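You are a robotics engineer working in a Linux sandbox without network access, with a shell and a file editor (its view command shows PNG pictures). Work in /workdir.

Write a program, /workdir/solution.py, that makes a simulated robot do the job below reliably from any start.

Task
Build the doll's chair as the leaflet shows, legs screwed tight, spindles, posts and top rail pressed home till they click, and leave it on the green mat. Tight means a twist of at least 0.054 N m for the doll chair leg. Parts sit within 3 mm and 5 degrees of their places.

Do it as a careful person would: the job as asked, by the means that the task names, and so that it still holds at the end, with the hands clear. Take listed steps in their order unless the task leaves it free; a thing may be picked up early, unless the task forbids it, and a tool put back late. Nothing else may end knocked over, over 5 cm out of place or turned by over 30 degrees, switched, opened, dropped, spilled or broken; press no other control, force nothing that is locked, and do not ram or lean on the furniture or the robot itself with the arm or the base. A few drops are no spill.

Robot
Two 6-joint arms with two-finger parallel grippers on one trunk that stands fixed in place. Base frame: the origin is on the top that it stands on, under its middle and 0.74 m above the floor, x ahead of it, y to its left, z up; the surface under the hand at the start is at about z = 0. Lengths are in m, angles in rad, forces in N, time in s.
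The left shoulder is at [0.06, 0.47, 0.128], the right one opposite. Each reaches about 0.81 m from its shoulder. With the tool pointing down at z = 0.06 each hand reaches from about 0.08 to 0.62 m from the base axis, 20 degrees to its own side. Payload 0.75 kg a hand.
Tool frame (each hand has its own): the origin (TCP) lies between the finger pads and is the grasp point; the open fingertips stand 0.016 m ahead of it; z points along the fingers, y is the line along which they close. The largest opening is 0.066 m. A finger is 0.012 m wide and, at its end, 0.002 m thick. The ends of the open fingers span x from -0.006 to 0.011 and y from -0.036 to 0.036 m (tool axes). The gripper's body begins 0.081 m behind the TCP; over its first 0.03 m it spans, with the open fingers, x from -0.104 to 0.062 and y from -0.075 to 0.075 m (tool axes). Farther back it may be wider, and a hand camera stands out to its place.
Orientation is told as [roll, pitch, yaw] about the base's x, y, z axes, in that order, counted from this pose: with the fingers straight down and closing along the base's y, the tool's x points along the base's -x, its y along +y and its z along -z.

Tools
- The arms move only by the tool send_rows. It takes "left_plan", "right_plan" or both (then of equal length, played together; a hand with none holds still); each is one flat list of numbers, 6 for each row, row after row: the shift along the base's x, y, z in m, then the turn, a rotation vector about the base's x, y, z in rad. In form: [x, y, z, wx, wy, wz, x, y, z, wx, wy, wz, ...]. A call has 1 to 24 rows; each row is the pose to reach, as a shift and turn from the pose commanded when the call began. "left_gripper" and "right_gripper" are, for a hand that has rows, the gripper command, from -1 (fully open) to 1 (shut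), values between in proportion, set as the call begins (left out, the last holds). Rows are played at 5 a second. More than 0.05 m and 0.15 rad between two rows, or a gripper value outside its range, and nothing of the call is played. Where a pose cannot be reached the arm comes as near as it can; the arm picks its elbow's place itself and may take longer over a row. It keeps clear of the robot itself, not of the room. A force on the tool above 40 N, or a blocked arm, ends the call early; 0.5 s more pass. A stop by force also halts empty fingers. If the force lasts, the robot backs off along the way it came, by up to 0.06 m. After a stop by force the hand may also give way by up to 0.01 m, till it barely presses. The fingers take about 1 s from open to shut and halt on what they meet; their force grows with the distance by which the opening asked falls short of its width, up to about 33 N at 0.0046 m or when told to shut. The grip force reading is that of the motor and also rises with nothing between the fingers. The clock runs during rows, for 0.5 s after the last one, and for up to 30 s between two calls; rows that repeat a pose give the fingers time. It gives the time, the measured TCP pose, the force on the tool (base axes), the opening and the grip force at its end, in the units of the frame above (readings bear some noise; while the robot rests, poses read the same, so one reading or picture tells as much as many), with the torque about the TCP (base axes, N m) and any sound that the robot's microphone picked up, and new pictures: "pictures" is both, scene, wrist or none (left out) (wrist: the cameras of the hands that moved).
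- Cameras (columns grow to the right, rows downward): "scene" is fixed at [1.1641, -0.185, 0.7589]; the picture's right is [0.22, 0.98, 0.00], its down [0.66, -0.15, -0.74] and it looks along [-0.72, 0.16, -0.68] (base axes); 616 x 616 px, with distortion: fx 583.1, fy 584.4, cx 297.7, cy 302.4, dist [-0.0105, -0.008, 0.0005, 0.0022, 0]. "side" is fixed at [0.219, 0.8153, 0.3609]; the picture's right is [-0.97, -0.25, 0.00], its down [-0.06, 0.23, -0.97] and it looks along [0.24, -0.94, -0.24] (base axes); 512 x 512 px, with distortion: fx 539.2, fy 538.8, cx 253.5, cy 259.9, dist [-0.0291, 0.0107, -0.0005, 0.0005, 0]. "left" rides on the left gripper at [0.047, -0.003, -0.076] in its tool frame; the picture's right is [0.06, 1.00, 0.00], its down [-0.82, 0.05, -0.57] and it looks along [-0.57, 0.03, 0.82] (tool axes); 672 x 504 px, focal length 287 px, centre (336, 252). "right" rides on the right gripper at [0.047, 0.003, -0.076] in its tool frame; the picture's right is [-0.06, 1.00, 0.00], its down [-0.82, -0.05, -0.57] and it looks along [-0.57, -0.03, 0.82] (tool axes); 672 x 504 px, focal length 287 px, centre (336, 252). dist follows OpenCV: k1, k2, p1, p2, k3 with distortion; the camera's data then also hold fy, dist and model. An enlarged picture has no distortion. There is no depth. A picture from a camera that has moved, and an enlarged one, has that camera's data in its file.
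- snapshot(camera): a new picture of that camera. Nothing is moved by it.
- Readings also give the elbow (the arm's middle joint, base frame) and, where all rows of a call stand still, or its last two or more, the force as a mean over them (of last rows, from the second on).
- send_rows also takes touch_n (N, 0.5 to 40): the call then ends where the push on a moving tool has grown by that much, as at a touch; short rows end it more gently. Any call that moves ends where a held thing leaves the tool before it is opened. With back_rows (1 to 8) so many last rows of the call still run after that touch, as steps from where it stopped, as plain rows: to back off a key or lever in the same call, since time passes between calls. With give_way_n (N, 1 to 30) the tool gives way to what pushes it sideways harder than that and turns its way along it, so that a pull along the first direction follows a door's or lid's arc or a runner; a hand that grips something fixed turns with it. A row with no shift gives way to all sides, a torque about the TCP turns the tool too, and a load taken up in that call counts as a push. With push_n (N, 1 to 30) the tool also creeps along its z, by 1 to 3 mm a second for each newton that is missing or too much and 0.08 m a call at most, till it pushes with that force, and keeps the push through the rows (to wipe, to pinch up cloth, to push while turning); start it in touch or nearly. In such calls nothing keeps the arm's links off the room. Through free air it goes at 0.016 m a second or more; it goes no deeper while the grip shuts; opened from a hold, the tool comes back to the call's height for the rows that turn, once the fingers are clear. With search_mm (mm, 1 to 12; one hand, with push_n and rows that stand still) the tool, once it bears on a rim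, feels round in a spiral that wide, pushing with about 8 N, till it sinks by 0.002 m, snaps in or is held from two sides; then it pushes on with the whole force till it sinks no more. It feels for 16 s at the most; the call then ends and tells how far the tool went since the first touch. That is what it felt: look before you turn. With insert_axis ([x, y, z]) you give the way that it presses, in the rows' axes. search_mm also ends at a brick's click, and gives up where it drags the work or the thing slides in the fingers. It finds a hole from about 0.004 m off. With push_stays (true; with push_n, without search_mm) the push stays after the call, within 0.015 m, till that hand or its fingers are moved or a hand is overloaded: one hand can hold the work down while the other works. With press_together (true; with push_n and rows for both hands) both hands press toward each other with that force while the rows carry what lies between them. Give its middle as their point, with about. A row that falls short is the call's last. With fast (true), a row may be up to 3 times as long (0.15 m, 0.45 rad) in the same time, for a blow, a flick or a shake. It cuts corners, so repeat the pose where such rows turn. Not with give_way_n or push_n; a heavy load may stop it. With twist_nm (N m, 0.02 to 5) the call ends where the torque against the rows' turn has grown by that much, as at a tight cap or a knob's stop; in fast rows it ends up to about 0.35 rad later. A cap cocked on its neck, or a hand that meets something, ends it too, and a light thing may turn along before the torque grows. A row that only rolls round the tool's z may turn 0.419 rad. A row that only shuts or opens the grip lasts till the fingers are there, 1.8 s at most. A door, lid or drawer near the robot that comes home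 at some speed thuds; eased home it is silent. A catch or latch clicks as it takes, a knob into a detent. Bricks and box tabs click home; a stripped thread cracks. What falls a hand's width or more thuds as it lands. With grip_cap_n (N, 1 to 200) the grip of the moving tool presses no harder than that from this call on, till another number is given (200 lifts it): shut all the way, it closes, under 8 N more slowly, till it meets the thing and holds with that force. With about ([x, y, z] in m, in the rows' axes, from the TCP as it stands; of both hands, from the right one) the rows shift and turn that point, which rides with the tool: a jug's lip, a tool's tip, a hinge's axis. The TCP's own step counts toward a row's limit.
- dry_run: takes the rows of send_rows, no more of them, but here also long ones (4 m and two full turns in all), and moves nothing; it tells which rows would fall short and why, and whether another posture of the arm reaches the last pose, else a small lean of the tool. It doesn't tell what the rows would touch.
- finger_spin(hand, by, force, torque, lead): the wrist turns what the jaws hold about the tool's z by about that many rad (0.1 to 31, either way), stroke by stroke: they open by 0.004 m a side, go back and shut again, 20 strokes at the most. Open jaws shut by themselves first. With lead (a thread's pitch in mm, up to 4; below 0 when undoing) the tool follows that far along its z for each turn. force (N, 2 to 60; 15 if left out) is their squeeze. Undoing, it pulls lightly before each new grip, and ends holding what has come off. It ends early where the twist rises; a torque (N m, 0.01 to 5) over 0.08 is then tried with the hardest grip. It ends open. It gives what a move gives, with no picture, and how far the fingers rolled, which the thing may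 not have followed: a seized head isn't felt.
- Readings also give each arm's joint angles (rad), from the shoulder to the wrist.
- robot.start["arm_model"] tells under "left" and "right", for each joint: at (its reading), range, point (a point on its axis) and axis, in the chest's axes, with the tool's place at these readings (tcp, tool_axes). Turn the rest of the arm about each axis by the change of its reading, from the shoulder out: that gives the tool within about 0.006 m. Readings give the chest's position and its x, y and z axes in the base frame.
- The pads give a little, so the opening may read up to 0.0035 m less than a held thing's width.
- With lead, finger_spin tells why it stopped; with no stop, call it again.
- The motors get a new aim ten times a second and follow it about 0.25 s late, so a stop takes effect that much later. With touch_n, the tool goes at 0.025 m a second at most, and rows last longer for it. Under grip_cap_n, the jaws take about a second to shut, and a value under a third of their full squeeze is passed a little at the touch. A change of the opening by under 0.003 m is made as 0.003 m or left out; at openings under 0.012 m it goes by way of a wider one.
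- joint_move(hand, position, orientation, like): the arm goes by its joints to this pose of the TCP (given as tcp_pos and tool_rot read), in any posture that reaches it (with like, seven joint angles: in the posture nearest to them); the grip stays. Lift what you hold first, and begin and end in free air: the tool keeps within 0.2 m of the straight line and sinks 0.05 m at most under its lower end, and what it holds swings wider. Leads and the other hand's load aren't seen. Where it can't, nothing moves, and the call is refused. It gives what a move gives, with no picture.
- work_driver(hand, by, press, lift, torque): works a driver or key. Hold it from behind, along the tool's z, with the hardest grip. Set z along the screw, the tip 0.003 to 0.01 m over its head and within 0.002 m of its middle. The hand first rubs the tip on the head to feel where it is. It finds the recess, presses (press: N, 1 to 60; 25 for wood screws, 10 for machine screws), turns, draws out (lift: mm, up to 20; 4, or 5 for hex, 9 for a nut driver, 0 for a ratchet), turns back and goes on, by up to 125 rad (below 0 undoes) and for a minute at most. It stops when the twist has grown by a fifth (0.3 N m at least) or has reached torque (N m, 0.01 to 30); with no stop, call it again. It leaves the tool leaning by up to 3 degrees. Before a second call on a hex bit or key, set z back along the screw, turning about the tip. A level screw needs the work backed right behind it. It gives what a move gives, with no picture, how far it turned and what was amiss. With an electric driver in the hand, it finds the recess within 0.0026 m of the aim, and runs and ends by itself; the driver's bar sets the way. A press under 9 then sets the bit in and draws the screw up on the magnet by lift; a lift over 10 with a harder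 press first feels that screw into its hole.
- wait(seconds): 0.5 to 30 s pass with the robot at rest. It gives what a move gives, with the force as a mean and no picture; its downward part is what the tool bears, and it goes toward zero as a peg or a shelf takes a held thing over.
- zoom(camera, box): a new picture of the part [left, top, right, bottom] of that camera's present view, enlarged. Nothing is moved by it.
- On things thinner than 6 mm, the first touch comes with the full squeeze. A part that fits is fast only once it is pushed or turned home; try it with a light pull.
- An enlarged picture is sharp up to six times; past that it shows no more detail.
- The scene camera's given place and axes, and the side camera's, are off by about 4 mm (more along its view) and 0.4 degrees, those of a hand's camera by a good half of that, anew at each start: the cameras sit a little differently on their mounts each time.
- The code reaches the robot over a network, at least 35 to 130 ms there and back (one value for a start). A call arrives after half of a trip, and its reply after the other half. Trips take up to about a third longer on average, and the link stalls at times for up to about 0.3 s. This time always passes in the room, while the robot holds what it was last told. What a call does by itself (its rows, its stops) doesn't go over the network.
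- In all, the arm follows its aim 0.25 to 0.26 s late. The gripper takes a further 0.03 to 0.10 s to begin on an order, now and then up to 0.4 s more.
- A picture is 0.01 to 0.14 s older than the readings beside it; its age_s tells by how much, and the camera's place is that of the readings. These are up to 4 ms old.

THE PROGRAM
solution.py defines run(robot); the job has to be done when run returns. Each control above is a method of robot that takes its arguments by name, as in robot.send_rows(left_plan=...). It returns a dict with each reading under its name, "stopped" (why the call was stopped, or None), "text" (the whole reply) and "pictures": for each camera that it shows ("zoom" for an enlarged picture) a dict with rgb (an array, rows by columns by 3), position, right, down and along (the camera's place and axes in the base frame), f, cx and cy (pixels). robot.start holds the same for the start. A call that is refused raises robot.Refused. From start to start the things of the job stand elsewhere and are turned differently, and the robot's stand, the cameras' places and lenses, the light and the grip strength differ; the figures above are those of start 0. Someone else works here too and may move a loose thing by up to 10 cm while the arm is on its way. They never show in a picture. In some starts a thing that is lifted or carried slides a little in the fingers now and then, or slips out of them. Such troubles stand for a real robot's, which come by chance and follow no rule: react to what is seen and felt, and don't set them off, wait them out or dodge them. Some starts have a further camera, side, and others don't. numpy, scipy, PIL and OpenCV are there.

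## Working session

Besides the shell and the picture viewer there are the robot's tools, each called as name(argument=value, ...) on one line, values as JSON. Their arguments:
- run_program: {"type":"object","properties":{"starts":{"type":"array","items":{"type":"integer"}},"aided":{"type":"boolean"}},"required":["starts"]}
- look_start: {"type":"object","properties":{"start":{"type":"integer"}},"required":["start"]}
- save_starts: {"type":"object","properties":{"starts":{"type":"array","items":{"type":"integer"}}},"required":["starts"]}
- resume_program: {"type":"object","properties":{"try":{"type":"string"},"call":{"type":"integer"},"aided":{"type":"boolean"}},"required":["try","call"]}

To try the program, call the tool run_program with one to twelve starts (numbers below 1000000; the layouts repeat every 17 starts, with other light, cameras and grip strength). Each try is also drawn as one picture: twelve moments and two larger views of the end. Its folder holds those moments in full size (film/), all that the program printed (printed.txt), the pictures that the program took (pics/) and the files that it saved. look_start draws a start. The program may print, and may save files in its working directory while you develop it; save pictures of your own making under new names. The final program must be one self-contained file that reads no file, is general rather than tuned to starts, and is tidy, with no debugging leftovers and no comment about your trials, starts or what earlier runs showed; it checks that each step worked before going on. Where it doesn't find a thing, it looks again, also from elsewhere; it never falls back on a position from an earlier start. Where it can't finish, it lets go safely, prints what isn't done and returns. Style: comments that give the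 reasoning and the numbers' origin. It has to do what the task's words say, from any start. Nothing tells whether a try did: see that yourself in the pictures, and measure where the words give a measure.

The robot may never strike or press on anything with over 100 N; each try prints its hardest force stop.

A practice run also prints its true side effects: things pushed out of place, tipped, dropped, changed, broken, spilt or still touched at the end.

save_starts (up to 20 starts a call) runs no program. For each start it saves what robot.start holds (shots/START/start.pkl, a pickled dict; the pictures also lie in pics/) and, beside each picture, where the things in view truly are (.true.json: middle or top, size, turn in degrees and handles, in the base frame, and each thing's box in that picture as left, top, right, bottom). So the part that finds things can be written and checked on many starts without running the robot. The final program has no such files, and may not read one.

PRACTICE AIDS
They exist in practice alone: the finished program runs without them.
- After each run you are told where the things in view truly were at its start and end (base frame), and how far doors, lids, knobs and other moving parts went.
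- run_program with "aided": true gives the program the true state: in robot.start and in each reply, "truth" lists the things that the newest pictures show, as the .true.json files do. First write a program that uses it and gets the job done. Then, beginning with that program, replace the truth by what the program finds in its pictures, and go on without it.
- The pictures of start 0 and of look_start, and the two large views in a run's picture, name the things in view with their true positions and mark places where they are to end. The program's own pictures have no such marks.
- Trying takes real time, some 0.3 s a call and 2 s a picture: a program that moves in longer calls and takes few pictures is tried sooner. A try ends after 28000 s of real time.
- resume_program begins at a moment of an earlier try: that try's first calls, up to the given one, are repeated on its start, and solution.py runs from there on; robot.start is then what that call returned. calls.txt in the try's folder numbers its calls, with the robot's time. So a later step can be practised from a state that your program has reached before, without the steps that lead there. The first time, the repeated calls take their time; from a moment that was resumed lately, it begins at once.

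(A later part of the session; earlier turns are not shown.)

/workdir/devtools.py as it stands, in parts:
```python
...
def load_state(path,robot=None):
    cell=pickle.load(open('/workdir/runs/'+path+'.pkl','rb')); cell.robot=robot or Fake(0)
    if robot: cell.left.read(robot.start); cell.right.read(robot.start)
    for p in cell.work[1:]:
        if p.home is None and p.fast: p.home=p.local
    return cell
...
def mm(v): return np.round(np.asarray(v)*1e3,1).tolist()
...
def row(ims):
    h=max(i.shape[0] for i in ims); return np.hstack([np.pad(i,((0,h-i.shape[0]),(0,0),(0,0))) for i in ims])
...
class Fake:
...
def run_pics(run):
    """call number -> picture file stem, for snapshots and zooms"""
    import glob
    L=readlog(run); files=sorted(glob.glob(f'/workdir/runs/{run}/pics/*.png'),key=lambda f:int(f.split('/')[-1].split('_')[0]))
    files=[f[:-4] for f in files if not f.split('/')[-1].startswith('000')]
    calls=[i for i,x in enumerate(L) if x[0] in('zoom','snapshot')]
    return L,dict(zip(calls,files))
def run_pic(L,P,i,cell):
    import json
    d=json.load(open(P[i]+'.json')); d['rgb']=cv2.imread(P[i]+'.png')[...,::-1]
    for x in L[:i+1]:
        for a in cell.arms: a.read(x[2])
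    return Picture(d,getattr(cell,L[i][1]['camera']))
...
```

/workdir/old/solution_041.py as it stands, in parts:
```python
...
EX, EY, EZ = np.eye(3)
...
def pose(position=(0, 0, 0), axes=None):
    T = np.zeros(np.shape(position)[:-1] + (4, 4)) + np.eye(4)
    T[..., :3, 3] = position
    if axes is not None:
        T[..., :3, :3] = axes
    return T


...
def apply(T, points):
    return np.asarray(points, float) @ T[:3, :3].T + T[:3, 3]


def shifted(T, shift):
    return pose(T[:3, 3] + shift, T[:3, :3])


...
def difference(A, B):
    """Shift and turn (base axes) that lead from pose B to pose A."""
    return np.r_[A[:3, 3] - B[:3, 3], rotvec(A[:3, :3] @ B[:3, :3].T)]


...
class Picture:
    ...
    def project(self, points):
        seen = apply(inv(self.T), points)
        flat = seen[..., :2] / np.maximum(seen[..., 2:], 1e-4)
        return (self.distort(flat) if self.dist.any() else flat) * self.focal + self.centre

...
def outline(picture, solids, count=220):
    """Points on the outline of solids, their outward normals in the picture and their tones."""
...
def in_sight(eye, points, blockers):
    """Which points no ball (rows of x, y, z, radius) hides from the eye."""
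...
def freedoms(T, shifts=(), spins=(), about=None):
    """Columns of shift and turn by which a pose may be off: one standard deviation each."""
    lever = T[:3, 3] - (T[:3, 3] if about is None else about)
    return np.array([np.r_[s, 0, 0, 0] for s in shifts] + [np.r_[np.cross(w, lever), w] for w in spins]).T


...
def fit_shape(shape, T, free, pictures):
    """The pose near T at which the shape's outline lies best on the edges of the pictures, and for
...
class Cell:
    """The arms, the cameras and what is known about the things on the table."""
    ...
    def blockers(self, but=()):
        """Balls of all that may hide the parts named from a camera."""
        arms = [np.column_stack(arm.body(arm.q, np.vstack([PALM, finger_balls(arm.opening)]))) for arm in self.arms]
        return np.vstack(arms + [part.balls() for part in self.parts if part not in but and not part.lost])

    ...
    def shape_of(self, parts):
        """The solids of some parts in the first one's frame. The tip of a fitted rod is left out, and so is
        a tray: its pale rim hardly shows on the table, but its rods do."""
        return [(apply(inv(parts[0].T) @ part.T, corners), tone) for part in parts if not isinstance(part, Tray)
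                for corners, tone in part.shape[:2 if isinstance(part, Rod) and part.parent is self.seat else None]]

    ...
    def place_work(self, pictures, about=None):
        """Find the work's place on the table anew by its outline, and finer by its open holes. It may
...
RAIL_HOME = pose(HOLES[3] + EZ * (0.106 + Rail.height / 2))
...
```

```bash
cd /workdir; sed -n 260,500p src/k_job.py; cat devtools.py; cat e1.py e4.py build.py final.py
```

```text
        if isinstance(part, Rail):
            self.park(self.left)
            return self.press_rail(part)
        self.steady(self.right, self.left.balls())
        clicked = self.press_top(self.left, part, part.ends[1])
        self.let_up(self.right)
        self.judge(part, clicked)

    def judge(self, part, clicked):
        """A click between two calls goes unheard. Then a part that has borne the full push must be seen
        at its home height."""
        if clicked:
            part.local = part.home
        else:
            self.inspect_back([part])
            if part.local[2, 3] > part.home[2, 3] + 0.0012:
                raise Trouble(f"the {part.name} does not click home")
        part.fast = True

    def inspect_back(self, parts):
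        """Measure how high some parts of the back stand and how they lean."""
        self.park(self.right)
        targets = {part: part.balls()[:, :3] for part in parts}
        self.watch(self.right, targets, self.left.q, self.watch(self.left, targets, self.right.q))
        corners = np.vstack([part.corners() for part in parts + [self.seat]])
        pictures = [self.look(owner, corners) for owner in (self.scene, *self.arms)]
        self.keep("back", pictures, self.work)
        self.park(self.right)
        if not self.place_work(pictures):
            raise Trouble("the chair is not where it was")
        for part in parts:
            foot = apply(part.T, EZ * 0.005) if isinstance(part, Rod) else apply(self.seat.T, HOLES[3])
            T, quality = self.fit([part], part.T, freedoms(part.T, [EZ * 0.002], [EX * 0.025, EY * 0.025], foot), pictures)
            self.note("back", part.name, mm(difference(inv(self.seat.T) @ T, part.home)[2]), mm(0.12 * (inv(self.seat.T) @ T)[:2, 2]), quality.round(2))
            if quality.max() < 0.35:
                part.attach(None)
                part.lost, part.fast = True, False
                raise Trouble(f"the {part.name} is not in its place")
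            part.T = T
            part.fast &= part.local[2, 3] < part.home[2, 3] + 0.003

    def straighten(self, rod):
        """Take an upright by its top with the very fingertips, and set it plumb."""
        arm, obstacles = self.left, self.things(self.left, [rod])
        rating, G = max((self.best_spin(arm, rod, rod.T, grip, obstacles, 0.006) for grip in TIP_GRIPS), key=lambda r: r[0])
        self.note("straighten", round(rating, 2))
        if rating < -0.3:  # a brush of a neighbour only makes that lean
            raise Trouble(f"no room to straighten the {rod.name}")
        self.approach(arm, G @ BACK, rod.width + 0.006)
        arm.glide(G @ pose(-EZ * 0.015))
        arm.settle(G @ pose(-EZ * 0.012), tolerance=0.001, tries=4)
        arm.glide(G, 0.003)
        arm.take(rod, 15)
        across = arm.T[:3, 1] * (arm.T[:3, 1] @ (arm.T[:3, 3] - G[:3, 3]))  # shutting has centred it in the fingers
        G = turned(shifted(arm.T, -across), between(rod.T[:3, 2], EZ), apply(rod.T, EZ * 0.005))
        arm.glide(G, 0.002, free=False)
        arm.settle(G, tolerance=0.0005, tries=5)
        arm.relax()
        rod.local = rod.home
        self.release(arm, 0.006)

    def true_up(self):
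        """Pressing leaves uprights leaning by up to 5 mm, and the rail's holes catch a tenon from 2 mm
        off. Tells whether all are still home."""
        rods = [part for part in self.work if isinstance(part, (Spindle, Post))]
        for limit in (0.0014, 0.0016, 0.0018):
            self.inspect_back(rods)
            leaning = [rod for rod in rods if rod.length * norm(rod.local[:2, 2]) > limit]
            if not leaning or not all(rod.fast for rod in rods):
                break
            for rod in leaning:
                self.straighten(rod)
        return all(rod.fast for rod in rods)

    def fit_rail(self):
        arm, mouth = self.right, shifted(RAIL_HOME, EZ * 0.009)
        if not self.true_up():
            return
        self.park(self.left)
        rail = self.fetch(arm, Rail, self.seat.T @ RAIL_HOME, RAIL_GRIPS, 200)
        self.offer(arm, rail, mouth)
        self.enter(arm, rail, mouth, 0.005)  # it drops freely to within 3 mm of home
        rail.parent, rail.local, rail.home = self.seat, shifted(RAIL_HOME, EZ * 0.002), RAIL_HOME
        arm.relax()
        self.release(arm, 0.016)
        self.note(self.true(rail))
        self.press_rail(rail)

    def press_rail(self, rail):
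        self.judge(rail, self.press_top(self.right, rail, apply(rail.T, EZ * Rail.height / 2)))


# ---------------------------------------------------------------- the whole job

STOOL_RESTS = Seat.rests + [pose(EZ * (STOOL_HEIGHT - SEAT_SIZE[2] / 2))]


class Job(BackFitter):
    ready = done = False
    tangled = unsure = False  # after a trouble: the hands may touch something, things may have moved

    def prepare(self):
        for arm in self.arms:
            arm.swing(arm.q - [0, 0.04, 0, 0, 0, 0])
            self.travel(arm, np.r_[arm.q[0], PARKED[1:]])  # up first, as nothing is known yet of what stands about
            self.park(arm)
        self.find_kit()
        self.calibrate_arms()
        self.take_stock()
        self.ready, self.unsure = True, False

    def well_placed(self):
        """Whether the chair has all its feet on the mat and its back to the left arm."""
        feet = apply(inv(self.mat.T) @ self.seat.T, INSERTS)[:, :2]
        off = difference(self.seat.T, self.standing()[0][0])
        return np.all(np.abs(feet) < Mat.half - 0.004) and norm(off[:3]) < 0.03 and norm(off[3:]) < 0.4

    def shift_chair(self):
        self.locate([self.mat])
        self.move_work(self.arms, self.edge_grips(), self.standing())

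    def finish(self):
        for arm in self.arms:
            self.park(arm)
        self.locate([self.mat])
        if not self.place_work(self.look_at_work()):
            raise Trouble("the chair does not look as it should")
        self.done = self.well_placed()

    def free_hands(self):
        """Draw the hands off whatever they touch. They keep a load that they still hold."""
        for arm in sorted(self.arms, key=lambda arm: arm.squeeze < 5):
            load = self.load(arm)
            if load is not None and not arm.holds():
                load.attach(None)
                load.lost, arm.bias, load = True, arm.unloaded, None
            if load is None and arm.opening > 0.004:
                arm.grip(min(arm.opening + (0.005 if arm.opening < 0.013 else 0.02), 0.066))
            for way in (EZ,) if load or arm.opening < 0.004 else (-arm.T[:3, 2], EZ):
                T = shifted(arm.T, way * 0.04)
                if arm.straight(arm.T, T, arm.q):
                    arm.glide(T, 0.006, free=False)
                    break
            arm.swing(arm.q - arm.lag(arm.q, arm.way))  # after a stop, the commanded pose is not known
        self.tangled = False

    def look_round(self):
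        for arm in self.arms:
            self.park(arm)
        self.locate(self.work, None if self.loose(Leg, self.right) else STOOL_RESTS)
        self.take_stock()
        self.unsure = False

    def put_work_down(self):
        arm = self.seat.parent
        self.park(self.other(arm))
        self.place_aloft()
        goals = [(upturned_seat(*self.mat.T[:2, 3], yaw), 0.5) for yaw in ROUND] + ([] if self.loose(Leg, arm) else self.standing())
        move = self.plan_move([arm], [(inv(self.seat.local), Seat if arm.grasp > 0.019 else Leg, 1)], goals)
        if move is None:
            raise Trouble("no way to put the work down")
        self.carry_work(move)
        self.set_down(move)

    def next_step(self):
        """What is due now, in words and as a call, going by what is known of the work."""
        started = next((part for part in self.work[1:] if not part.fast), None)
        if self.tangled:
            return "freeing the hands", self.free_hands
        if not self.ready:
            return "finding the parts", self.prepare
        if self.seat.parent is not None:
            return "putting the work down", self.put_work_down
        if self.unsure:
            return "looking how things stand", self.look_round
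        if isinstance(started, Leg):
            return "screwing a leg tight", lambda: self.screw(started)
        if self.loose(Leg, self.right):
            return "fitting a leg", self.fit_leg
        if self.seat.T[2, 2] < -0.9:
            return "standing the stool up", self.stand_up
        if not self.well_placed():
            return "standing the chair on the mat", self.shift_chair
        if started is not None:
            return f"pressing the {started.name} home", lambda: self.press_again(started)
        for kind, hole in UPRIGHTS:
            if self.vacant(hole):
                return f"fitting a {kind.name}", lambda: self.fit_upright(kind, hole)
        if self.loose(Rail, self.right):
            return "fitting the top rail", self.fit_rail
        return "taking the last look", self.finish

    def attempt(self, what, step):
        self.note("==", what)
        try:
            step()
        except Exception as trouble:  # whatever it is, the hands must not be left as they are
            print(f"While {what}: {trouble}")
            self.mishap(trouble)
            self.tangled = self.unsure = True
            return False
        self.checkpoint(what)
        return True

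    def let_go(self, arm):
        """The last resort: lower a hand's load to the table where it is, as far as the arm reaches, and open."""
        gap = min(part.corners()[:, 2].min() for part in self.parts if part.rides_with(arm))
        lower = [shifted(arm.T, -EZ * drop) for drop in np.linspace(gap - 0.01, 0, 12)]
        arm.glide(next(T for T in lower if arm.straight(arm.T, T, arm.q)), 0.003, free=False)
        self.load(arm).attach(None)
        self.release(arm, 0.02)

    def give_up(self):
        self.attempt("freeing the hands", self.free_hands)
        for arm in self.arms:
            if self.load(arm) is not None:
                self.attempt("laying the load down", self.put_work_down if self.seat.parent is arm else lambda: self.put_aside(arm))
            if self.load(arm) is not None:
                self.attempt("letting go", lambda: self.let_go(arm))
            self.attempt("clearing the hands", lambda: self.park(arm))
        wanted = collections.Counter(leg=4, spindle=5, post=2, rail=1)
        wanted.subtract(part.name for part in self.work[1:] if part.fast)
        left = [f"{name}s to fit: {count}" for name, count in wanted.items() if count]
        print("Not done:", "; ".join(left + ["the finished chair was not seen standing on the mat"]))

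    def build(self):
        failures = collections.Counter()
        for _ in range(150):  # 20 steps do the job when nothing goes wrong
            what, step = self.next_step()
            stage = what, len(self.work)
            failures[stage] += not self.attempt(what, step)
            if self.done:
                return print("The chair is built and stands on the mat.")
            if failures[stage] > 5:
                break
        self.give_up()


def run(robot):
    Job(robot).build()
import pickle, time, numpy as np
import lib
from lib import *
np.set_printoptions(legacy='1.25',suppress=True,linewidth=200)
class Rec:
    """robot wrapper that logs every call"""
    def __init__(s,robot,log=False):
        s.r=robot; s.start=robot.start; s.Refused=robot.Refused; s.log=log
        s.f=open('log.pkl','wb'); pickle.dump(('start',{},robot.start,0),s.f); s.n=0; s.truth=robot.start.get('truth'); s.t=robot.start['t']
    def __getattr__(s,name):
        def f(**k):
            t=time.time(); s.n+=1
            r=getattr(s.r,name)(**k)
            if r.get('truth'): s.truth=r['truth']
            s.t=r.get('t',s.t)
            x=[l for l in r['text'].split('\n') if l and not l.startswith(('left','right','chest','t:','stops so far','pic','zoom','truth'))]
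            if name in('zoom','snapshot'): x=[l for l in x if 'heard' in l]
            if x: print('   >>',s.n,name,x,file=LOG,flush=True)
            pickle.dump((name,k,{a:b for a,b in r.items() if a!='pictures' or s.log},time.time()-t),s.f); s.f.flush()
            return r
        return f
class _Log:
    f=None
    def write(s,t):
        s.f=s.f or open('notes.txt','w'); s.f.write(t)
    def flush(s): s.f.flush()
LOG=_Log()
def readlog(d):
    import glob
    f=open(glob.glob(f'/workdir/runs/{d}/log.pkl')[0],'rb'); L=[]
    while True:
        try: L.append(pickle.load(f))
        except EOFError: return L
def truth_pose(t):
    R=rot(EZ*np.radians(t['yaw']))
    if t.get('tilt',0)>90: R=R@rot(EX*np.pi)
    return pose(t.get('centre',t.get('top')),R)
def truth_parts(cell,truth,n=None):
    cell.truth0=truth
    cell.seat=Seat(truth_pose(named(truth,'seat')[0])); cell.mat.T=shifted(truth_pose(named(truth,'mat')[0]),-EZ*MAT_TOP)
    lf=named(truth,'leaflet'); c,yaw=(lf[0]['centre'],lf[0]['yaw']) if lf else LEAF[n]
    cell.leaflet.T=pose([c[0],c[1],0],rot(EZ*np.radians(yaw))); cell.parts=[cell.leaflet,cell.mat,cell.seat]
    for k,K in (('chair leg',Leg),('thin',Spindle),('post',Post)):
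        cell.parts+=[K(pose(np.array(t['centre'])-EZ*K.length/2)) for t in named(truth,k)]
    cell.parts+=[Rail(truth_pose(t)@pose([0,0.0115,0])) for t in named(truth,'rail')]
    legs=named(truth,'chair leg'); g=pose(np.mean([l['centre'] for l in legs],0)*[1,1,0],truth_pose(dict(legs[0],tilt=0))[:3,:3])
    cell.tray=LegTray(g@pose([0,.05,0]))
    po=named(truth,'post'); t2=UprightTray(pose(np.mean([l['centre'] for l in po],0)*[1,1,0],truth_pose(po[0])[:3,:3])@pose([0,-.02,0]))
    for p in cell.parts:
        if p.name in('leg','rail'): p.attach(cell.tray)
        if p.name in('spindle','post'): p.attach(t2)
    cell.parts+=[cell.tray,t2]
def guarded(f):
    def run(robot):
        import traceback
        try: f(Rec(robot))
        except Exception as e: print('FAIL',repr(e)[:200],[f'{t.name}:{t.lineno}' for t in traceback.extract_tb(e.__traceback__)[1:]])
    return run
def save_state(cell,name):
    r=cell.robot; cell.robot=None
    for o in (*cell.arms,cell.scene): o.lens.rgb=None
    pickle.dump(cell,open(name+'.pkl','wb')); cell.robot=r
def load_state(path,robot=None):
    cell=pickle.load(open('/workdir/runs/'+path+'.pkl','rb')); cell.robot=robot or Fake(0)
    if robot: cell.left.read(robot.start); cell.right.read(robot.start)
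    for p in cell.work[1:]:
        if p.home is None and p.fast: p.home=p.local
    return cell
def _checkpoint(s,what): save_state(s,f's{s.robot.n:04d}')
def _mishap(s,e):
    import traceback
    s.note('!! TROUBLE',e,[f'{t.name}:{t.lineno}' for t in traceback.extract_tb(e.__traceback__)[1:]]); save_state(s,f'x{s.robot.n:04d}')
    s.keep('trouble',[s.look(o) for o in (s.scene,*s.arms)],[p for p in s.parts if p.name not in('tray','mat','leaflet')])
Cell.checkpoint=_checkpoint; Cell.mishap=_mishap
def mm(v): return np.round(np.asarray(v)*1e3,1).tolist()
def named(T,n): return [t for t in T if n in t['name']]
def stash(p,name):
    p=copy.copy(p); p.rgb=p.rgb.astype(np.uint8); p.owner=None; p.__dict__.pop('shade',0); pickle.dump(p,open(name+'.pic','wb'))
def unstash(path):
    p=pickle.load(open('/workdir/runs/'+path+'.pic','rb')); p.rgb=p.rgb.astype(np.float32); p.blockers=getattr(p,'blockers',np.zeros((0,4))); return p
def overlay(p,shape,T,col=(255,0,255),im=None):
    im=p.rgb[...,::-1].astype(np.uint8).copy() if im is None else im
    pts,_,_=outline(p,[(apply(T,c),t) for c,t in shape])
    for u in p.project(pts): cv2.circle(im,(int(round(u[0]*16)),int(round(u[1]*16))),16,col,-1,cv2.LINE_AA,4)
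    return im
def row(ims):
    h=max(i.shape[0] for i in ims); return np.hstack([np.pad(i,((0,h-i.shape[0]),(0,0),(0,0))) for i in ims])
def _note(s,*a): print(f'[{s.robot.n} {s.robot.t:.0f}s]',*a,file=LOG,flush=True)
def _keep(s,tag,pictures,parts=(),T=None):
    ims=[]
    for p in pictures:
        im=p.rgb[...,::-1].astype(np.uint8).copy(); q=copy.copy(p); q.blockers=np.zeros((0,4))
        for k,part in enumerate(parts): overlay(q,part.shape,T if T is not None and k==0 else part.T,(255,0,255) if k==0 else (0,255,0),im)
        ims.append(im)
    cv2.imwrite(f'k{s.robot.n:04d}_{tag}.jpg',row(ims),[cv2.IMWRITE_JPEG_QUALITY,88])
def _true(s,part):
    """truth entry nearest to the part (needs an aided run)"""
    if not s.robot.truth: return None
    s.look(s.scene)
    key={'leg':'chair leg','spindle':'thin'}.get(part.name,part.name); c=part.corners() if part.shape else part.T[None,:3,3]; c=(c.min(0)+c.max(0))/2
    t=min(named(s.robot.truth,key),key=lambda t:norm(t['centre']-c),default=None)
    return t and (t['centre'],t['yaw'],t.get('tilt'),t['foot_top_z'])
Cell.note=_note; Cell.keep=_keep; Cell.true=_true; lib.mm=mm
LEAF={1:([0.175,-0.246],136),6:([0.194,-0.293],147)}
class Fake:
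    def __init__(s,n):
        import glob,json
        s.start=pickle.load(open(f'/workdir/shots/{n}/start.pkl','rb')); s.n=s.t=0; T=[]
        for f in sorted(glob.glob(f'/workdir/shots/{n}/pics/*.true.json')):
            for t in json.load(open(f))['things']:
                if not any(t['name']==u['name'] and t.get('centre')==u.get('centre') for u in T): T.append(t)
        s.truth=T
def fake_cell(n):
    r=Fake(n); c=Job(r); truth_parts(c,r.truth,n); c.left.q=c.right.q=PARKED; return c
SHOTS=(0,1,2,3,5,6,8,10,12,13,14,15,16)
def fake_stool(n,yaw=None):
    c=fake_cell(n)
    for leg,i in zip(c.loose(Leg,c.right),INSERTS): leg.parent,leg.local,leg.fast=c.seat,leg_place(i,leg.shank),True; leg.home=leg.local
    if yaw is not None: c.seat.T=upturned_seat(*c.mat.T[:2,3],yaw)
    return c
def fake_chair(n):
    c=fake_stool(n); c.seat.T=c.standing()[0][0]
    for K,h in UPRIGHTS:
        r=c.loose(K,c.left)[0]; r.parent,r.local,r.fast=c.seat,pose(h-EZ*.009),True; r.home=r.local
    return c
def run_pics(run):
    """call number -> picture file stem, for snapshots and zooms"""
    import glob
    L=readlog(run); files=sorted(glob.glob(f'/workdir/runs/{run}/pics/*.png'),key=lambda f:int(f.split('/')[-1].split('_')[0]))
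    files=[f[:-4] for f in files if not f.split('/')[-1].startswith('000')]
    calls=[i for i,x in enumerate(L) if x[0] in('zoom','snapshot')]
    return L,dict(zip(calls,files))
def run_pic(L,P,i,cell):
    import json
    d=json.load(open(P[i]+'.json')); d['rgb']=cv2.imread(P[i]+'.png')[...,::-1]
    for x in L[:i+1]:
        for a in cell.arms: a.read(x[2])
    return Picture(d,getattr(cell,L[i][1]['camera']))
def moments(run):
    """rebuild from the notes: (kind, call, cell, arm, part, mouth, step) just before each inspect / inspect_back"""
    import re,glob,os
    L,P=run_pics(run); ev=[]
    for l in open(f'/workdir/runs/{run}/notes.txt'):
        m=re.match(r'\[(\d+) \d+s\] (\S+) ?(.*)',l)
        if m: ev.append((int(m[1]),m[2],m[3],[float(x) for x in re.findall(r'-?\d+\.?\d*',m[3])]))
    cuts=[i for i,e in enumerate(ev) if e[1]=='==']+[len(ev)]
    def read(c,n):
        for x in L[max(n-40,0):n+1]:
            for a in c.arms: a.read(x[2])
    for i,j in zip(cuts,cuts[1:]):
        n0,_,what,_=ev[i]; E=ev[i+1:j]
        if not what.startswith('fitting') or not os.path.exists(f'/workdir/runs/{run}/s{n0:04d}.pkl'): continue
        c=load_state(f'{run}/s{n0:04d}'); K={'leg':Leg,'spindle':Spindle,'post':Post,'rail':Rail}[what.split()[-1]]
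        arm=c.right if K in(Leg,Rail) else c.left; seatT=c.seat.T; seats={}; last=None
        for n,k,rest,v in E:
            if k=='taken': seatT=None
            if k=='work' and seatT is not None: seats[n]=seatT; seatT=stepped(seatT,np.array(v[:6])/1e3); last=n
            if k=='discs' and seatT is not None: seatT=stepped(seatT,np.array([v[1],v[2],0,0,0,v[3]])/1e3)
            if k=='back' and K is Rail and n in seats and ('b',n) not in seats:
                seats['b',n]=1; d=copy.deepcopy(c); d.seat.T=seats[n]; read(d,n); yield 'back',n,d,None,None,None,what
            if k=='enter' and 'first' not in seats and seatT is not None: seats['first']=(n,seatT,np.array(v[-3:])/1e3)
        if 'first' not in seats: continue
        n1,S,off=seats['first']; read(c,n1)
        if K is Leg: mouth=leg_place(min(INSERTS,key=lambda p:norm((apply(S,p)-arm.T[:3,3])[:2])),0)
        elif K is Rail: mouth=shifted(RAIL_HOME,EZ*.009)
        else: mouth=pose(next(h for _,h in UPRIGHTS if c.vacant(h)))
        part=c.load(arm) or min(c.loose(K,arm),key=lambda p:p.parent is None); part.parent=arm; part.local=inv(arm.T)@shifted(S@mouth,off)
        helds=[(n,v) for n,k,rest,v in E if k=='held' and 'down' not in rest and n-1 in seats]
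        n,v=[h for h in helds if h[0]<n1][-1]; read(c,n); part.T=stepped(part.T,-np.array(v[:6])/1e3)
        for n,v in helds:
            read(c,n); d=copy.deepcopy(c); d.seat.T=seats[n-1]
            yield 'held',n,d,getattr(d,arm.name),d.parts[c.parts.index(part)],mouth,what
def dataset(pattern):
    import glob
    out=[]
    for d in sorted(glob.glob('/workdir/runs/'+pattern)):
        run=d.split('/')[-1]
        try: L,P=run_pics(run)
        except Exception: continue
        for kind,n,c,arm,part,mouth,what in moments(run):
            calls=[n-2,n-1,n] if kind=='held' else [i for i in (n-2,n-1,n) if i in P and all(j in P for j in range(i,n))]
            c.robot=None; out.append(dict(run=run,kind=kind,n=n,cell=c,arm=arm,part=part,mouth=mouth,what=what,pics=[(L[i][1]['camera'],P[i]) for i in calls]))
    return out
def open_moment(m):
    import json
    m=copy.deepcopy(m); c=m['cell']; c.robot=Fake.__new__(Fake); c.robot.n=m['n']; c.robot.t=0; c.robot.truth=None; pics=[]
    for cam,stem in m['pics']:
        d=json.load(open(stem+'.json')); d['rgb']=cv2.imread(stem+'.png')[...,::-1]; pics.append(Picture(d,getattr(c,cam)))
    return m,c,pics
import sys; sys.path.insert(0,'/workdir')
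from devtools import *
@guarded
def run(robot):
    Job(robot).build()
import sys,os; sys.path.insert(0,'/workdir')
from devtools import *
def collect(robot):
    c=Job(robot); c.prepare(); rng=np.random.default_rng(N); data=[]
    jobs=[(Leg,c.right,LEG_GRIPS,25)]*2+[(Spindle,c.left,UPRIGHT_GRIPS,200)]*5+[(Post,c.left,UPRIGHT_GRIPS,200)]*2+[(Rail,c.right,RAIL_GRIPS,200)]
    for kind,arm,grips,force in jobs:
        S=c.standing()[0][0]
        goal=c.seat.T@leg_place(max(INSERTS,key=lambda i:c.ease(c.seat.T,i)),0) if kind is Leg else S@RAIL_HOME if kind is Rail else S@pose(HOLES[3])
        try:
            part=c.fetch(arm,kind,goal,grips,force)
            path=arm.spaced(arm.route(arm.q,c.bring(arm,part,goal),c.obstacles(arm)))
            arm.follow(path[:int(rng.uniform(0.15,1)*len(path))+1]); at=part.T
            arm.grip(arm.opening+0.012); c.parts.remove(part)
            arm.glide(shifted(arm.T,EZ*.02)); c.park(arm)
            save_state(c,f'd{robot.n:04d}'); rec=dict(kind=kind.name,at=at,state=f'd{robot.n:04d}',pics=[],truth=[])
            for k,p in enumerate(c.glimpses(*WORKSPACE)):
                rec['pics'].append(robot.n); rec['truth'].append(robot.truth)
                if k==2: break
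            for a in c.arms: c.park(a)
            data.append(rec); pickle.dump(data,open('drops.pkl','wb'))
        except Trouble as e:
            c.note('!!',e); c.free_hands()
            for a in c.arms: c.park(a)
N=int(os.getcwd().split('start')[-1])
@guarded
def run(robot):
    collect(robot) if N>=1000 else Job(robot).build()
import sys,glob
files=sorted(glob.glob('/workdir/src/[a-y]_*.py'))
extra=sys.argv[1:]
txt=''.join(open(f).read() for f in files+extra)
open('/workdir/solution.py','w').write(txt)
open('/workdir/lib.py','w').write(''.join(open(f).read() for f in files))
"""build the stripped solution.py"""
import glob,re,ast
txt=open('/workdir/src/_head.txt').read()+''.join(open(f).read() for f in sorted(glob.glob('/workdir/src/[a-y]_*.py')))
out=[l for l in txt.split('\n') if not re.match(r'\s*self\.(note|keep|checkpoint|mishap)\(',l) and not l.endswith('#dev')]
txt='\n'.join(out); tree=ast.parse(txt)
open('/workdir/solution.py','w').write(txt)
names=[n.id for n in ast.walk(tree) if isinstance(n,ast.Name) and isinstance(n.ctx,ast.Load)]+[n.attr for n in ast.walk(tree) if isinstance(n,ast.Attribute) and isinstance(n.ctx,ast.Load)]
for f in ast.walk(tree):
    if isinstance(f,(ast.FunctionDef,ast.ClassDef)) and f.name not in names and f.name not in('run','__init__'): print('unused def',f.name)
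    if isinstance(f,ast.FunctionDef):
        loads={n.id for n in ast.walk(f) if isinstance(n,ast.Name) and isinstance(n.ctx,ast.Load)}
        for n in ast.walk(f):
            if isinstance(n,ast.Name) and isinstance(n.ctx,ast.Store) and n.id not in loads and n.id!='_': print('unused var',f.name,n.id,n.lineno)
        for a in f.args.args:
            if a.arg not in loads and a.arg!='self': print('unused arg',f.name,a.arg)
for n in tree.body:
    if isinstance(n,ast.Assign):
        for m in ast.walk(n):
            if isinstance(m,ast.Name) and isinstance(m.ctx,ast.Store) and m.id not in names: print('unused const',m.id)
for i,l in enumerate(out):
    if re.search(r'\bmm\(|self\.true\(|truth',l): print('leftover',i+1,l)
print(len(out),'lines;',sum(len(l)>120 for l in out),'over 120, longest',max(map(len,out)))
```

```bash
cd /workdir; cp old/solution_041.py solution.py; cat t7.py; python3 t7.py '042_*'; for s in 34 35 39 37; do echo == $s; grep -E "started|straighten|TROUBLE" runs/042_start$s/notes.txt | cut -c1-170; done
```

```text
"""summary of near misses in runs"""
import sys,glob,re,numpy as np
for d in sorted(glob.glob('runs/'+sys.argv[1])):
    try: lines=open(d+'/notes.txt').read().split('\n')
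    except FileNotFoundError: continue
    out=[]; step=''; deltas=[]; sunk=None
    for i,l in enumerate(lines):
        m=re.match(r'\[(\d+) \d+s\] (\S+) ?(.*)',l)
        if not m:
            if re.search('thud|crack|leant|stopped',l): out.append(l.strip()[:70])
            continue
        n,k,rest=m.groups(); v=[float(x) for x in re.findall(r'-?\d+\.?\d*',rest)]
        if k=='==': step=rest; tries=0
        if k=='!!': out.append(f'{n} {rest[:60]}')
        if k=='held' and 'down' not in rest and (np.linalg.norm(v[:3])>(4 if 'leg' not in step else 6) or min(v[6:])<0.3): out.append(f'{n} held({step[8:]}) {v[:3]} {v[6:]}')
        if k=='entered' and np.hypot(*v[:2])>(1.5 if 'spindle' in step or 'post' in step else 3): out.append(f'{n} entered({step[8:]}) {v}')
        if k=='enter':
            tries+=1; sunk=v[-4]
            if tries>1: out.append(f'{n} again({step[8:]})')
        if k=='push' and v[0]==12 and sunk is not None and ('spindle' in step or 'post' in step): deltas.append((sunk,round(4+v[3],1))); sunk=None
        if k=='straighten': out.append(f'{n} straighten {v}')
        if k=='pressed' and v[1]==0: out.append(f'{n} no click')
        if k in('pick',) and (np.linalg.norm(v[:3])>8 or np.mean(v[6:])<0.5): out.append(f'{n} pick {rest}')
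        if k=='work' and v[6]<0.5: out.append(f'{n} work q {v[6]}')
    print(d[5:],'|','; '.join(out[:14])); 
    if len(sys.argv)>2: print('    ',deltas)
042_start1000 | >> 112 send_rows ['heard: thud']; >> 136 send_rows ['heard: thud']; >> 184 send_rows ['heard: thud']; >> 253 send_rows ['heard: thud']; >> 280 send_rows ['heard: thud']; >> 303 send_rows ['heard: thud']
042_start1003 | >> 136 send_rows ['heard: thud']; >> 158 send_rows ['heard: thud']; >> 182 send_rows ['heard: thud, thud']; >> 205 send_rows ['heard: thud']; >> 254 send_rows ['heard: thud']; >> 277 send_rows ['heard: thud']; >> 322 send_rows ['heard: thud, thud, thud']; >> 323 send_rows ['heard: thud, thud']
042_start34 | 1148 straighten [0.52]; 1188 held(the top rail) [-0.0, -1.4, -4.2] [0.83, 0.64]; 1227 held(the top rail) [0.0, -1.3, 1.3] [0.7, 0.61, 0.25]
042_start35 | 837 entered(a spindle) [0.3, -2.7, 0.1]; 847 again(a spindle); 1097 entered(a post) [-0.5, -1.8, -0.4]; 1196 straighten [0.66]; 1268 held(the top rail) [4.7, 2.9, 0.2] [0.55, 0.54, 0.45]; 1268 entered(the top rail) [5.4, -0.1, -6.7]; 1272 held(the top rail) [-4.9, -2.7, -0.1] [0.83, 0.55, 0.55]; 1289 again(the top rail); 1292 held(the top rail) [3.7, 2.5, -0.1] [0.61, 0.58, 0.45]; 1292 entered(the top rail) [4.6, -0.6, -5.7]
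042_start37 | >> 1132 send_rows ['heard: thud', 'stopped in row 19 (right hand): the; 1132 TROUBLE the right arm stopped in row 19 (right hand): the he; 1186 TROUBLE the rail is not to be seen ['look_round:2328', 'take; 1230 TROUBLE the rail is not to be seen ['look_round:2328', 'take; 1272 TROUBLE the rail is not to be seen ['look_round:2328', 'take; 1336 TROUBLE the rail is not to be seen ['look_round:2328', 'take; 1388 TROUBLE the rail is not to be seen ['look_round:2328', 'take; 1470 TROUBLE the rail is not to be seen ['look_round:2328', 'take
042_start39 | 439 again(a leg); 1155 straighten [0.42]
042_start42 | 33 TROUBLE the left camera does not see the seat's inserts ['pr; 73 TROUBLE the left camera does not see the seat's inserts ['pr; 114 TROUBLE the left camera does not see the seat's inserts ['pr; 154 TROUBLE the left camera does not see the seat's inserts ['pr; 247 TROUBLE the tray is not to be seen ['prepare:2284', 'find_ki; 291 TROUBLE the left camera does not see the seat's inserts ['pr
== 34
[747 1106s] started [-0.3, -0.4, 2.4] [0.81 0.67 0.39]
[805 1176s] started [-0.3, -0.6, -0.6] [0.82 0.53 0.31]
[869 1256s] started [-3.7, -0.8, 3.1] [0.78 0.55]
[880 1262s] started [-0.0, -0.2, 1.5] [0.74 0.56]
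[942 1346s] started [0.2, -1.0, 0.3] [0.77 0.58]
[1002 1423s] started [0.2, -0.7, -0.6] [0.78 0.78]
[1057 1500s] started [0.1, 0.0, -1.1] [0.89 0.63 0.51]
[1117 1586s] started [0.0, -0.6, 0.4] [0.7  0.5  0.45]
[1148 1630s] straighten 0.52
== 35
[784 1123s] started [-0.6, -0.2, -0.0] [0.78 0.74 0.35]
[864 1214s] started [-0.4, -0.2, -0.2] [0.78 0.61 0.39]
[922 1288s] started [-0.6, -0.2, -1.4] [0.81 0.59]
[979 1353s] started [-0.0, -0.1, 0.0] [0.79 0.59]
[1053 1441s] started [-0.4, -0.1, 0.4] [0.75 0.7 ]
[1111 1517s] started [0.0, 0.4, -0.5] [0.81 0.64 0.44]
[1167 1595s] started [-0.6, 0.3, -0.5] [0.72 0.46 0.76]
[1196 1635s] straighten 0.66
== 39
[781 1122s] started [0.1, 0.1, -0.2] [0.68 0.76]
[836 1195s] started [0.2, -0.1, 0.3] [0.68 0.78 0.29]
[892 1264s] started [0.2, -0.2, -0.4] [0.76 0.54]
[946 1329s] started [-0.6, -0.0, -0.4] [0.78 0.72]
[1008 1403s] started [-0.1, -0.4, -0.5] [0.77 0.65]
[1071 1495s] started [-0.6, 0.3, 0.1] [0.82 0.64 0.54]
[1131 1582s] started [0.2, 0.1, -0.2] [0.72 0.56 0.65]
[1155 1622s] straighten 0.42
== 37
[731 1115s] started [-0.1, -0.0, 1.1] [0.87 0.66 0.42]
[792 1203s] started [-0.1, 0.1, -0.2] [0.73 0.54 0.37]
[850 1284s] started [-0.3, -0.1, -0.3] [0.76 0.48 0.22]
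[906 1360s] started [-0.5, -0.4, 0.0] [0.75 0.61]
[970 1450s] started [-0.4, -0.7, -0.2] [0.74 0.59]
[1028 1536s] started [-0.1, 0.2, -1.3] [0.82 0.59 0.45]
[1087 1632s] started [-0.6, -0.4, -0.4] [0.6  0.51 0.74]
[1132 1710s] !! TROUBLE the right arm stopped in row 19 (right hand): the held thing left the tool; the commanded pose is now the measured one ['fit_rail:2258', 'offer:15
[1186 1807s] !! TROUBLE the rail is not to be seen ['look_round:2328', 'take_stock:1442', 'locate:1398']
[1230 1886s] !! TROUBLE the rail is not to be seen ['look_round:2328', 'take_stock:1442', 'locate:1398']
[1272 1968s] !! TROUBLE the rail is not to be seen ['look_round:2328', 'take_stock:1442', 'locate:1398']
[1336 2092s] !! TROUBLE the rail is not to be seen ['look_round:2328', 'take_stock:1442', 'locate:1398']
[1388 2188s] !! TROUBLE the rail is not to be seen ['look_round:2328', 'take_stock:1442', 'locate:1398']
[1470 2343s] !! TROUBLE the rail is not to be seen ['look_round:2328', 'take_stock:1442', 'locate:1398']
```

```bash
cd /workdir; sed -n '/== fitting the top rail/,$p' runs/042_start35/notes.txt | cut -c1-200; ls runs/042_start35 | grep -E "k12[5-9]"
```

```text
[1189 1619s] == fitting the top rail
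[1196 1635s] work [-0.3, 0.6, 0.0, 0.0, 0.0, -0.2] 0.66 0
[1196 1635s] discs 0 [0.0, 0.0, 0.0]
[1196 1635s] back spindle -0.1 [0.1, 0.1] [0.85 0.74 0.64]
[1196 1635s] back spindle -0.2 [0.0, 0.1] [0.73 0.82 0.7 ]
[1196 1635s] back spindle -0.2 [0.3, -0.1] [0.82 0.58 0.63]
[1196 1635s] back spindle -0.1 [-0.0, 0.1] [0.86 0.79 0.61]
[1196 1635s] back post -0.7 [-0.4, 0.5] [0.74 0.8  0.71]
[1196 1635s] back spindle 0.1 [0.1, -0.1] [0.66 0.65 0.73]
[1196 1635s] back post -0.1 [-0.6, 1.7] [0.62 0.82 0.46]
[1196 1635s] straighten 0.66
[1221 1693s] work [0.2, -0.3, 0.0, 0.0, 0.0, 1.6] 0.66 0
[1221 1693s] discs 0 [0.0, 0.0, 0.0]
[1221 1693s] back spindle -0.2 [0.0, 0.1] [0.85 0.5  0.77]
[1221 1693s] back spindle -0.2 [-0.1, 0.1] [0.73 0.71 0.54]
[1221 1693s] back spindle -0.3 [0.1, -0.1] [0.82 0.46 0.78]
[1221 1693s] back spindle -0.1 [-0.0, 0.1] [0.86 0.68 0.67]
[1221 1693s] back post -2.6 [-0.7, -0.3] [0.74 0.55 0.78]
[1221 1693s] back spindle -0.1 [-0.6, -0.4] [0.59 0.51 0.8 ]
[1221 1693s] back post 0.1 [-0.4, 0.0] [0.64 0.89 0.7 ]
[1223 1699s] match rail scene [-0.1, 0.0, 0.0, 0.0, 0.0, 1.0] [0.83]
[1223 1699s] restage right 0.0 0.82 [528.5, -307.6, 1693.4]
[1227 1708s] pick rail [0.9, 0.1, 0.9, -0.4, 3.2, -4.0] [0.83 0.73]
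[1237 1723s] held [1.0, -0.9, 0.1, -4.8, -6.7, -45.2] [0.82 0.77]
[1243 1736s] match rail scene [-0.6, 1.2, 0.0, 0.0, 0.0, -12.4] [0.76]
[1243 1736s] fetch rail 0.82
[1246 1741s] pick rail [0.9, 0.2, 0.9, -4.4, 14.1, 0.3] [0.62 0.73]
[1257 1764s] work [-0.5, 0.1, 0.0, 0.0, 0.0, 1.0] 0.71 0
[1257 1764s] discs 0 [0.0, 0.0, 0.0]
[1258 1764s] held [0.9, -0.1, -1.1, 33.5, -54.0, 81.6] [0.74 0.53 0.53]
[1264 1773s] above [-0.3, -0.3, 2.0]
[1265 1775s] enter 6.9 [0.0, -0.1, -6.9]
[1267 1775s] work [-0.1, -0.0, 0.0, 0.0, 0.0, -1.8] 0.77 0
[1267 1775s] discs 0 [0.0, 0.0, 0.0]
[1268 1775s] held [4.7, 2.9, 0.2, 5.4, -6.3, -60.3] [0.55 0.54 0.45]
[1268 1775s] entered [5.4, -0.1, -6.7]
[1271 1778s] work [-0.0, 0.0, 0.0, 0.0, 0.0, -0.3] 0.71 0
[1271 1778s] discs 0 [0.0, 0.0, 0.0]
[1272 1778s] held [-4.9, -2.7, -0.1, -7.8, 5.3, 59.7] [0.83 0.55 0.55]
[1283 1792s] above [-0.3, -0.4, 2.0]
[1285 1794s] push 3 [2.9, 3.7, -4.9, -6.5, 0.4, -4.4] [-2.1 -4.6 -5.5]
[1286 1795s] push 6 [2.5, 2.9, -5.0, 0.4, -6.4, -2.4] [-3.5 -8.7 -5.6]
[1287 1796s] push 9 [2.0, 1.2, -2.1, 5.9, -11.8, -5.6] [-3.5 -8.4 -4.1]
[1289 1798s] enter 5.6 [-1.5, -1.4, -5.6]
[1291 1798s] work [-1.4, -0.5, 0.0, 0.0, 0.0, 15.7] 0.73 0
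[1291 1798s] discs 0 [0.0, 0.0, 0.0]
[1292 1798s] held [3.7, 2.5, -0.1, 9.1, -4.7, -46.1] [0.61 0.58 0.45]
[1292 1798s] entered [4.6, -0.6, -5.7]
[1296 1804s] ([0.35, -0.018, 0.274], 32.0, 0, [0.259, 0.289])
[1301 1811s] push 3 [-0.3, -1.2, -1.5, 0.8, 0.3, -2.9] [-1.4 -2.3  4.1]
[1302 1812s] push 6 [-0.8, -0.8, -0.9, 4.4, 0.9, 0.4] [ 0.  -4.3  5.6]
   >> 1303 send_rows ['heard: snap']
[1303 1812s] push 9 [-0.8, -0.5, -0.1, -4.0, -0.3, 4.5] [ 0.6  2.4 11.2]
[1306 1814s] pressed 0.5 1 ([0.35, -0.018, 0.273], 32.0, 0, [0.258, 0.288])
[1307 1816s] == taking the last look
[1311 1827s] match mat scene [-0.7, -1.3, 0.0, 0.0, 0.0, -2.1] [0.92]
[1312 1827s] work [-0.6, 0.4, 0.0, 0.0, 0.0, 12.3] 0.79 0
[1312 1827s] discs 0 [0.0, 0.0, 0.0]
k1258_inspect.jpg
k1268_inspect.jpg
k1272_inspect.jpg
k1292_inspect.jpg
```

View /workdir/runs/042_start35/k1268_inspect.jpg

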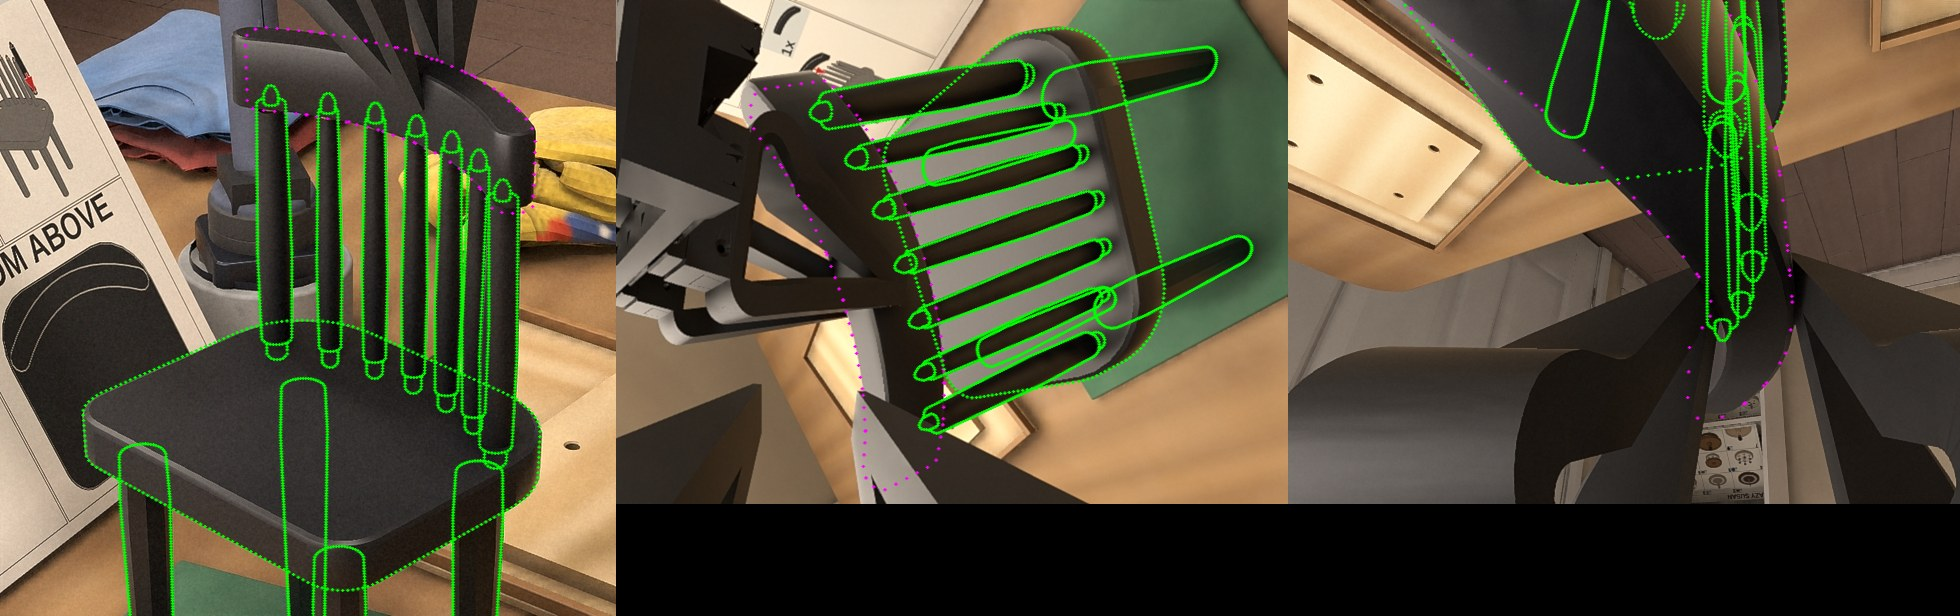

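```bash
cd /workdir; python3 build.py; cp old/solution_041.py solution.py; cat > t20.py <<'E'
from devtools import *
run='042_start35'
L,P=run_pics(run)
c=load_state(run+'/s1189'); c.robot=Fake.__new__(Fake); c.robot.n=0;c.robot.t=0;c.robot.truth=None
import devtools
Cell.note=lambda s,*a: print(*a)
pics=[run_pic(L,P,i,c) for i in (1266,1267,1268)]
print([p.owner.name for p in pics])
c.place_work(pics[:2])
rail=[p for p in c.parts if p.name=='rail'][0]; rail.parent=c.right; rail.T=c.seat.T@shifted(RAIL_HOME,EZ*.002)
arm=c.right
x,y,z=arm.T[:3,:3].T
free=freedoms(rail.T,[x*.003,y*.001,z*.003],[x*.015,y*.06,z*.015],arm.T[:3,3])
for p in pics: p.blockers=c.blockers([rail])
shape=c.shape_of([rail])
for sl in [pose()]+rail.slides:
    T,q=fit_shape(shape,rail.T@sl,free,pics); print(mm(difference(T,rail.T)),q.round(2))
    T,q=fit_shape(shape,rail.T@sl,free*0.01,pics); print('   fixed',mm(difference(T,rail.T)),q.round(2))
ims=[]
for p in pics:
    im=p.rgb[...,::-1].astype(np.uint8).copy()
    pts,_,_=outline(p,[(apply(rail.T,cc),t) for cc,t in shape]); s=in_sight(p.eye,pts,p.blockers)
    for u,ss in zip(p.project(pts),s): cv2.circle(im,(int(u[0]),int(u[1])),1,(255,0,255) if ss else (0,255,255),-1)
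    ims.append(im)
cv2.imwrite('view/a.png',row(ims))
E
rm -f view/a.png; python3 t20.py
```

```text
['scene', 'left', 'right']
work [-0.8, 0.5, 0.0, 0.0, 0.0, -0.4] 0.6 0
discs 0 [0.0, 0.0, 0.0]
[-0.2, 0.1, 0.2, 1.7, 0.1, 6.5] [0.68 0.47 0.34]
   fixed [0.0, 0.0, 0.0, 0.1, -0.2, 0.0] [0.64 0.49 0.34]
[-12.1, -8.2, 0.2, -0.5, -6.9, 116.1] [0.49 0.58 0.46]
   fixed [-11.7, -8.1, 0.0, 0.1, -0.1, 120.0] [0.48 0.54 0.39]
[-2.7, -1.7, 0.3, 4.7, -2.1, 29.0] [0.56 0.62 0.3 ]
   fixed [-6.0, -3.9, 0.0, 0.1, -0.2, 60.0] [0.49 0.59 0.37]
[4.9, 2.9, 0.3, 2.2, -7.9, -56.4] [0.56 0.55 0.45]
   fixed [6.2, 3.5, 0.0, -0.0, 0.0, -60.0] [0.52 0.56 0.35]
[10.6, 5.5, 0.3, -0.7, -0.8, -118.5] [0.5  0.57 0.45]
   fixed [12.6, 6.7, 0.0, -0.0, 0.0, -120.0] [0.5  0.53 0.38]
```

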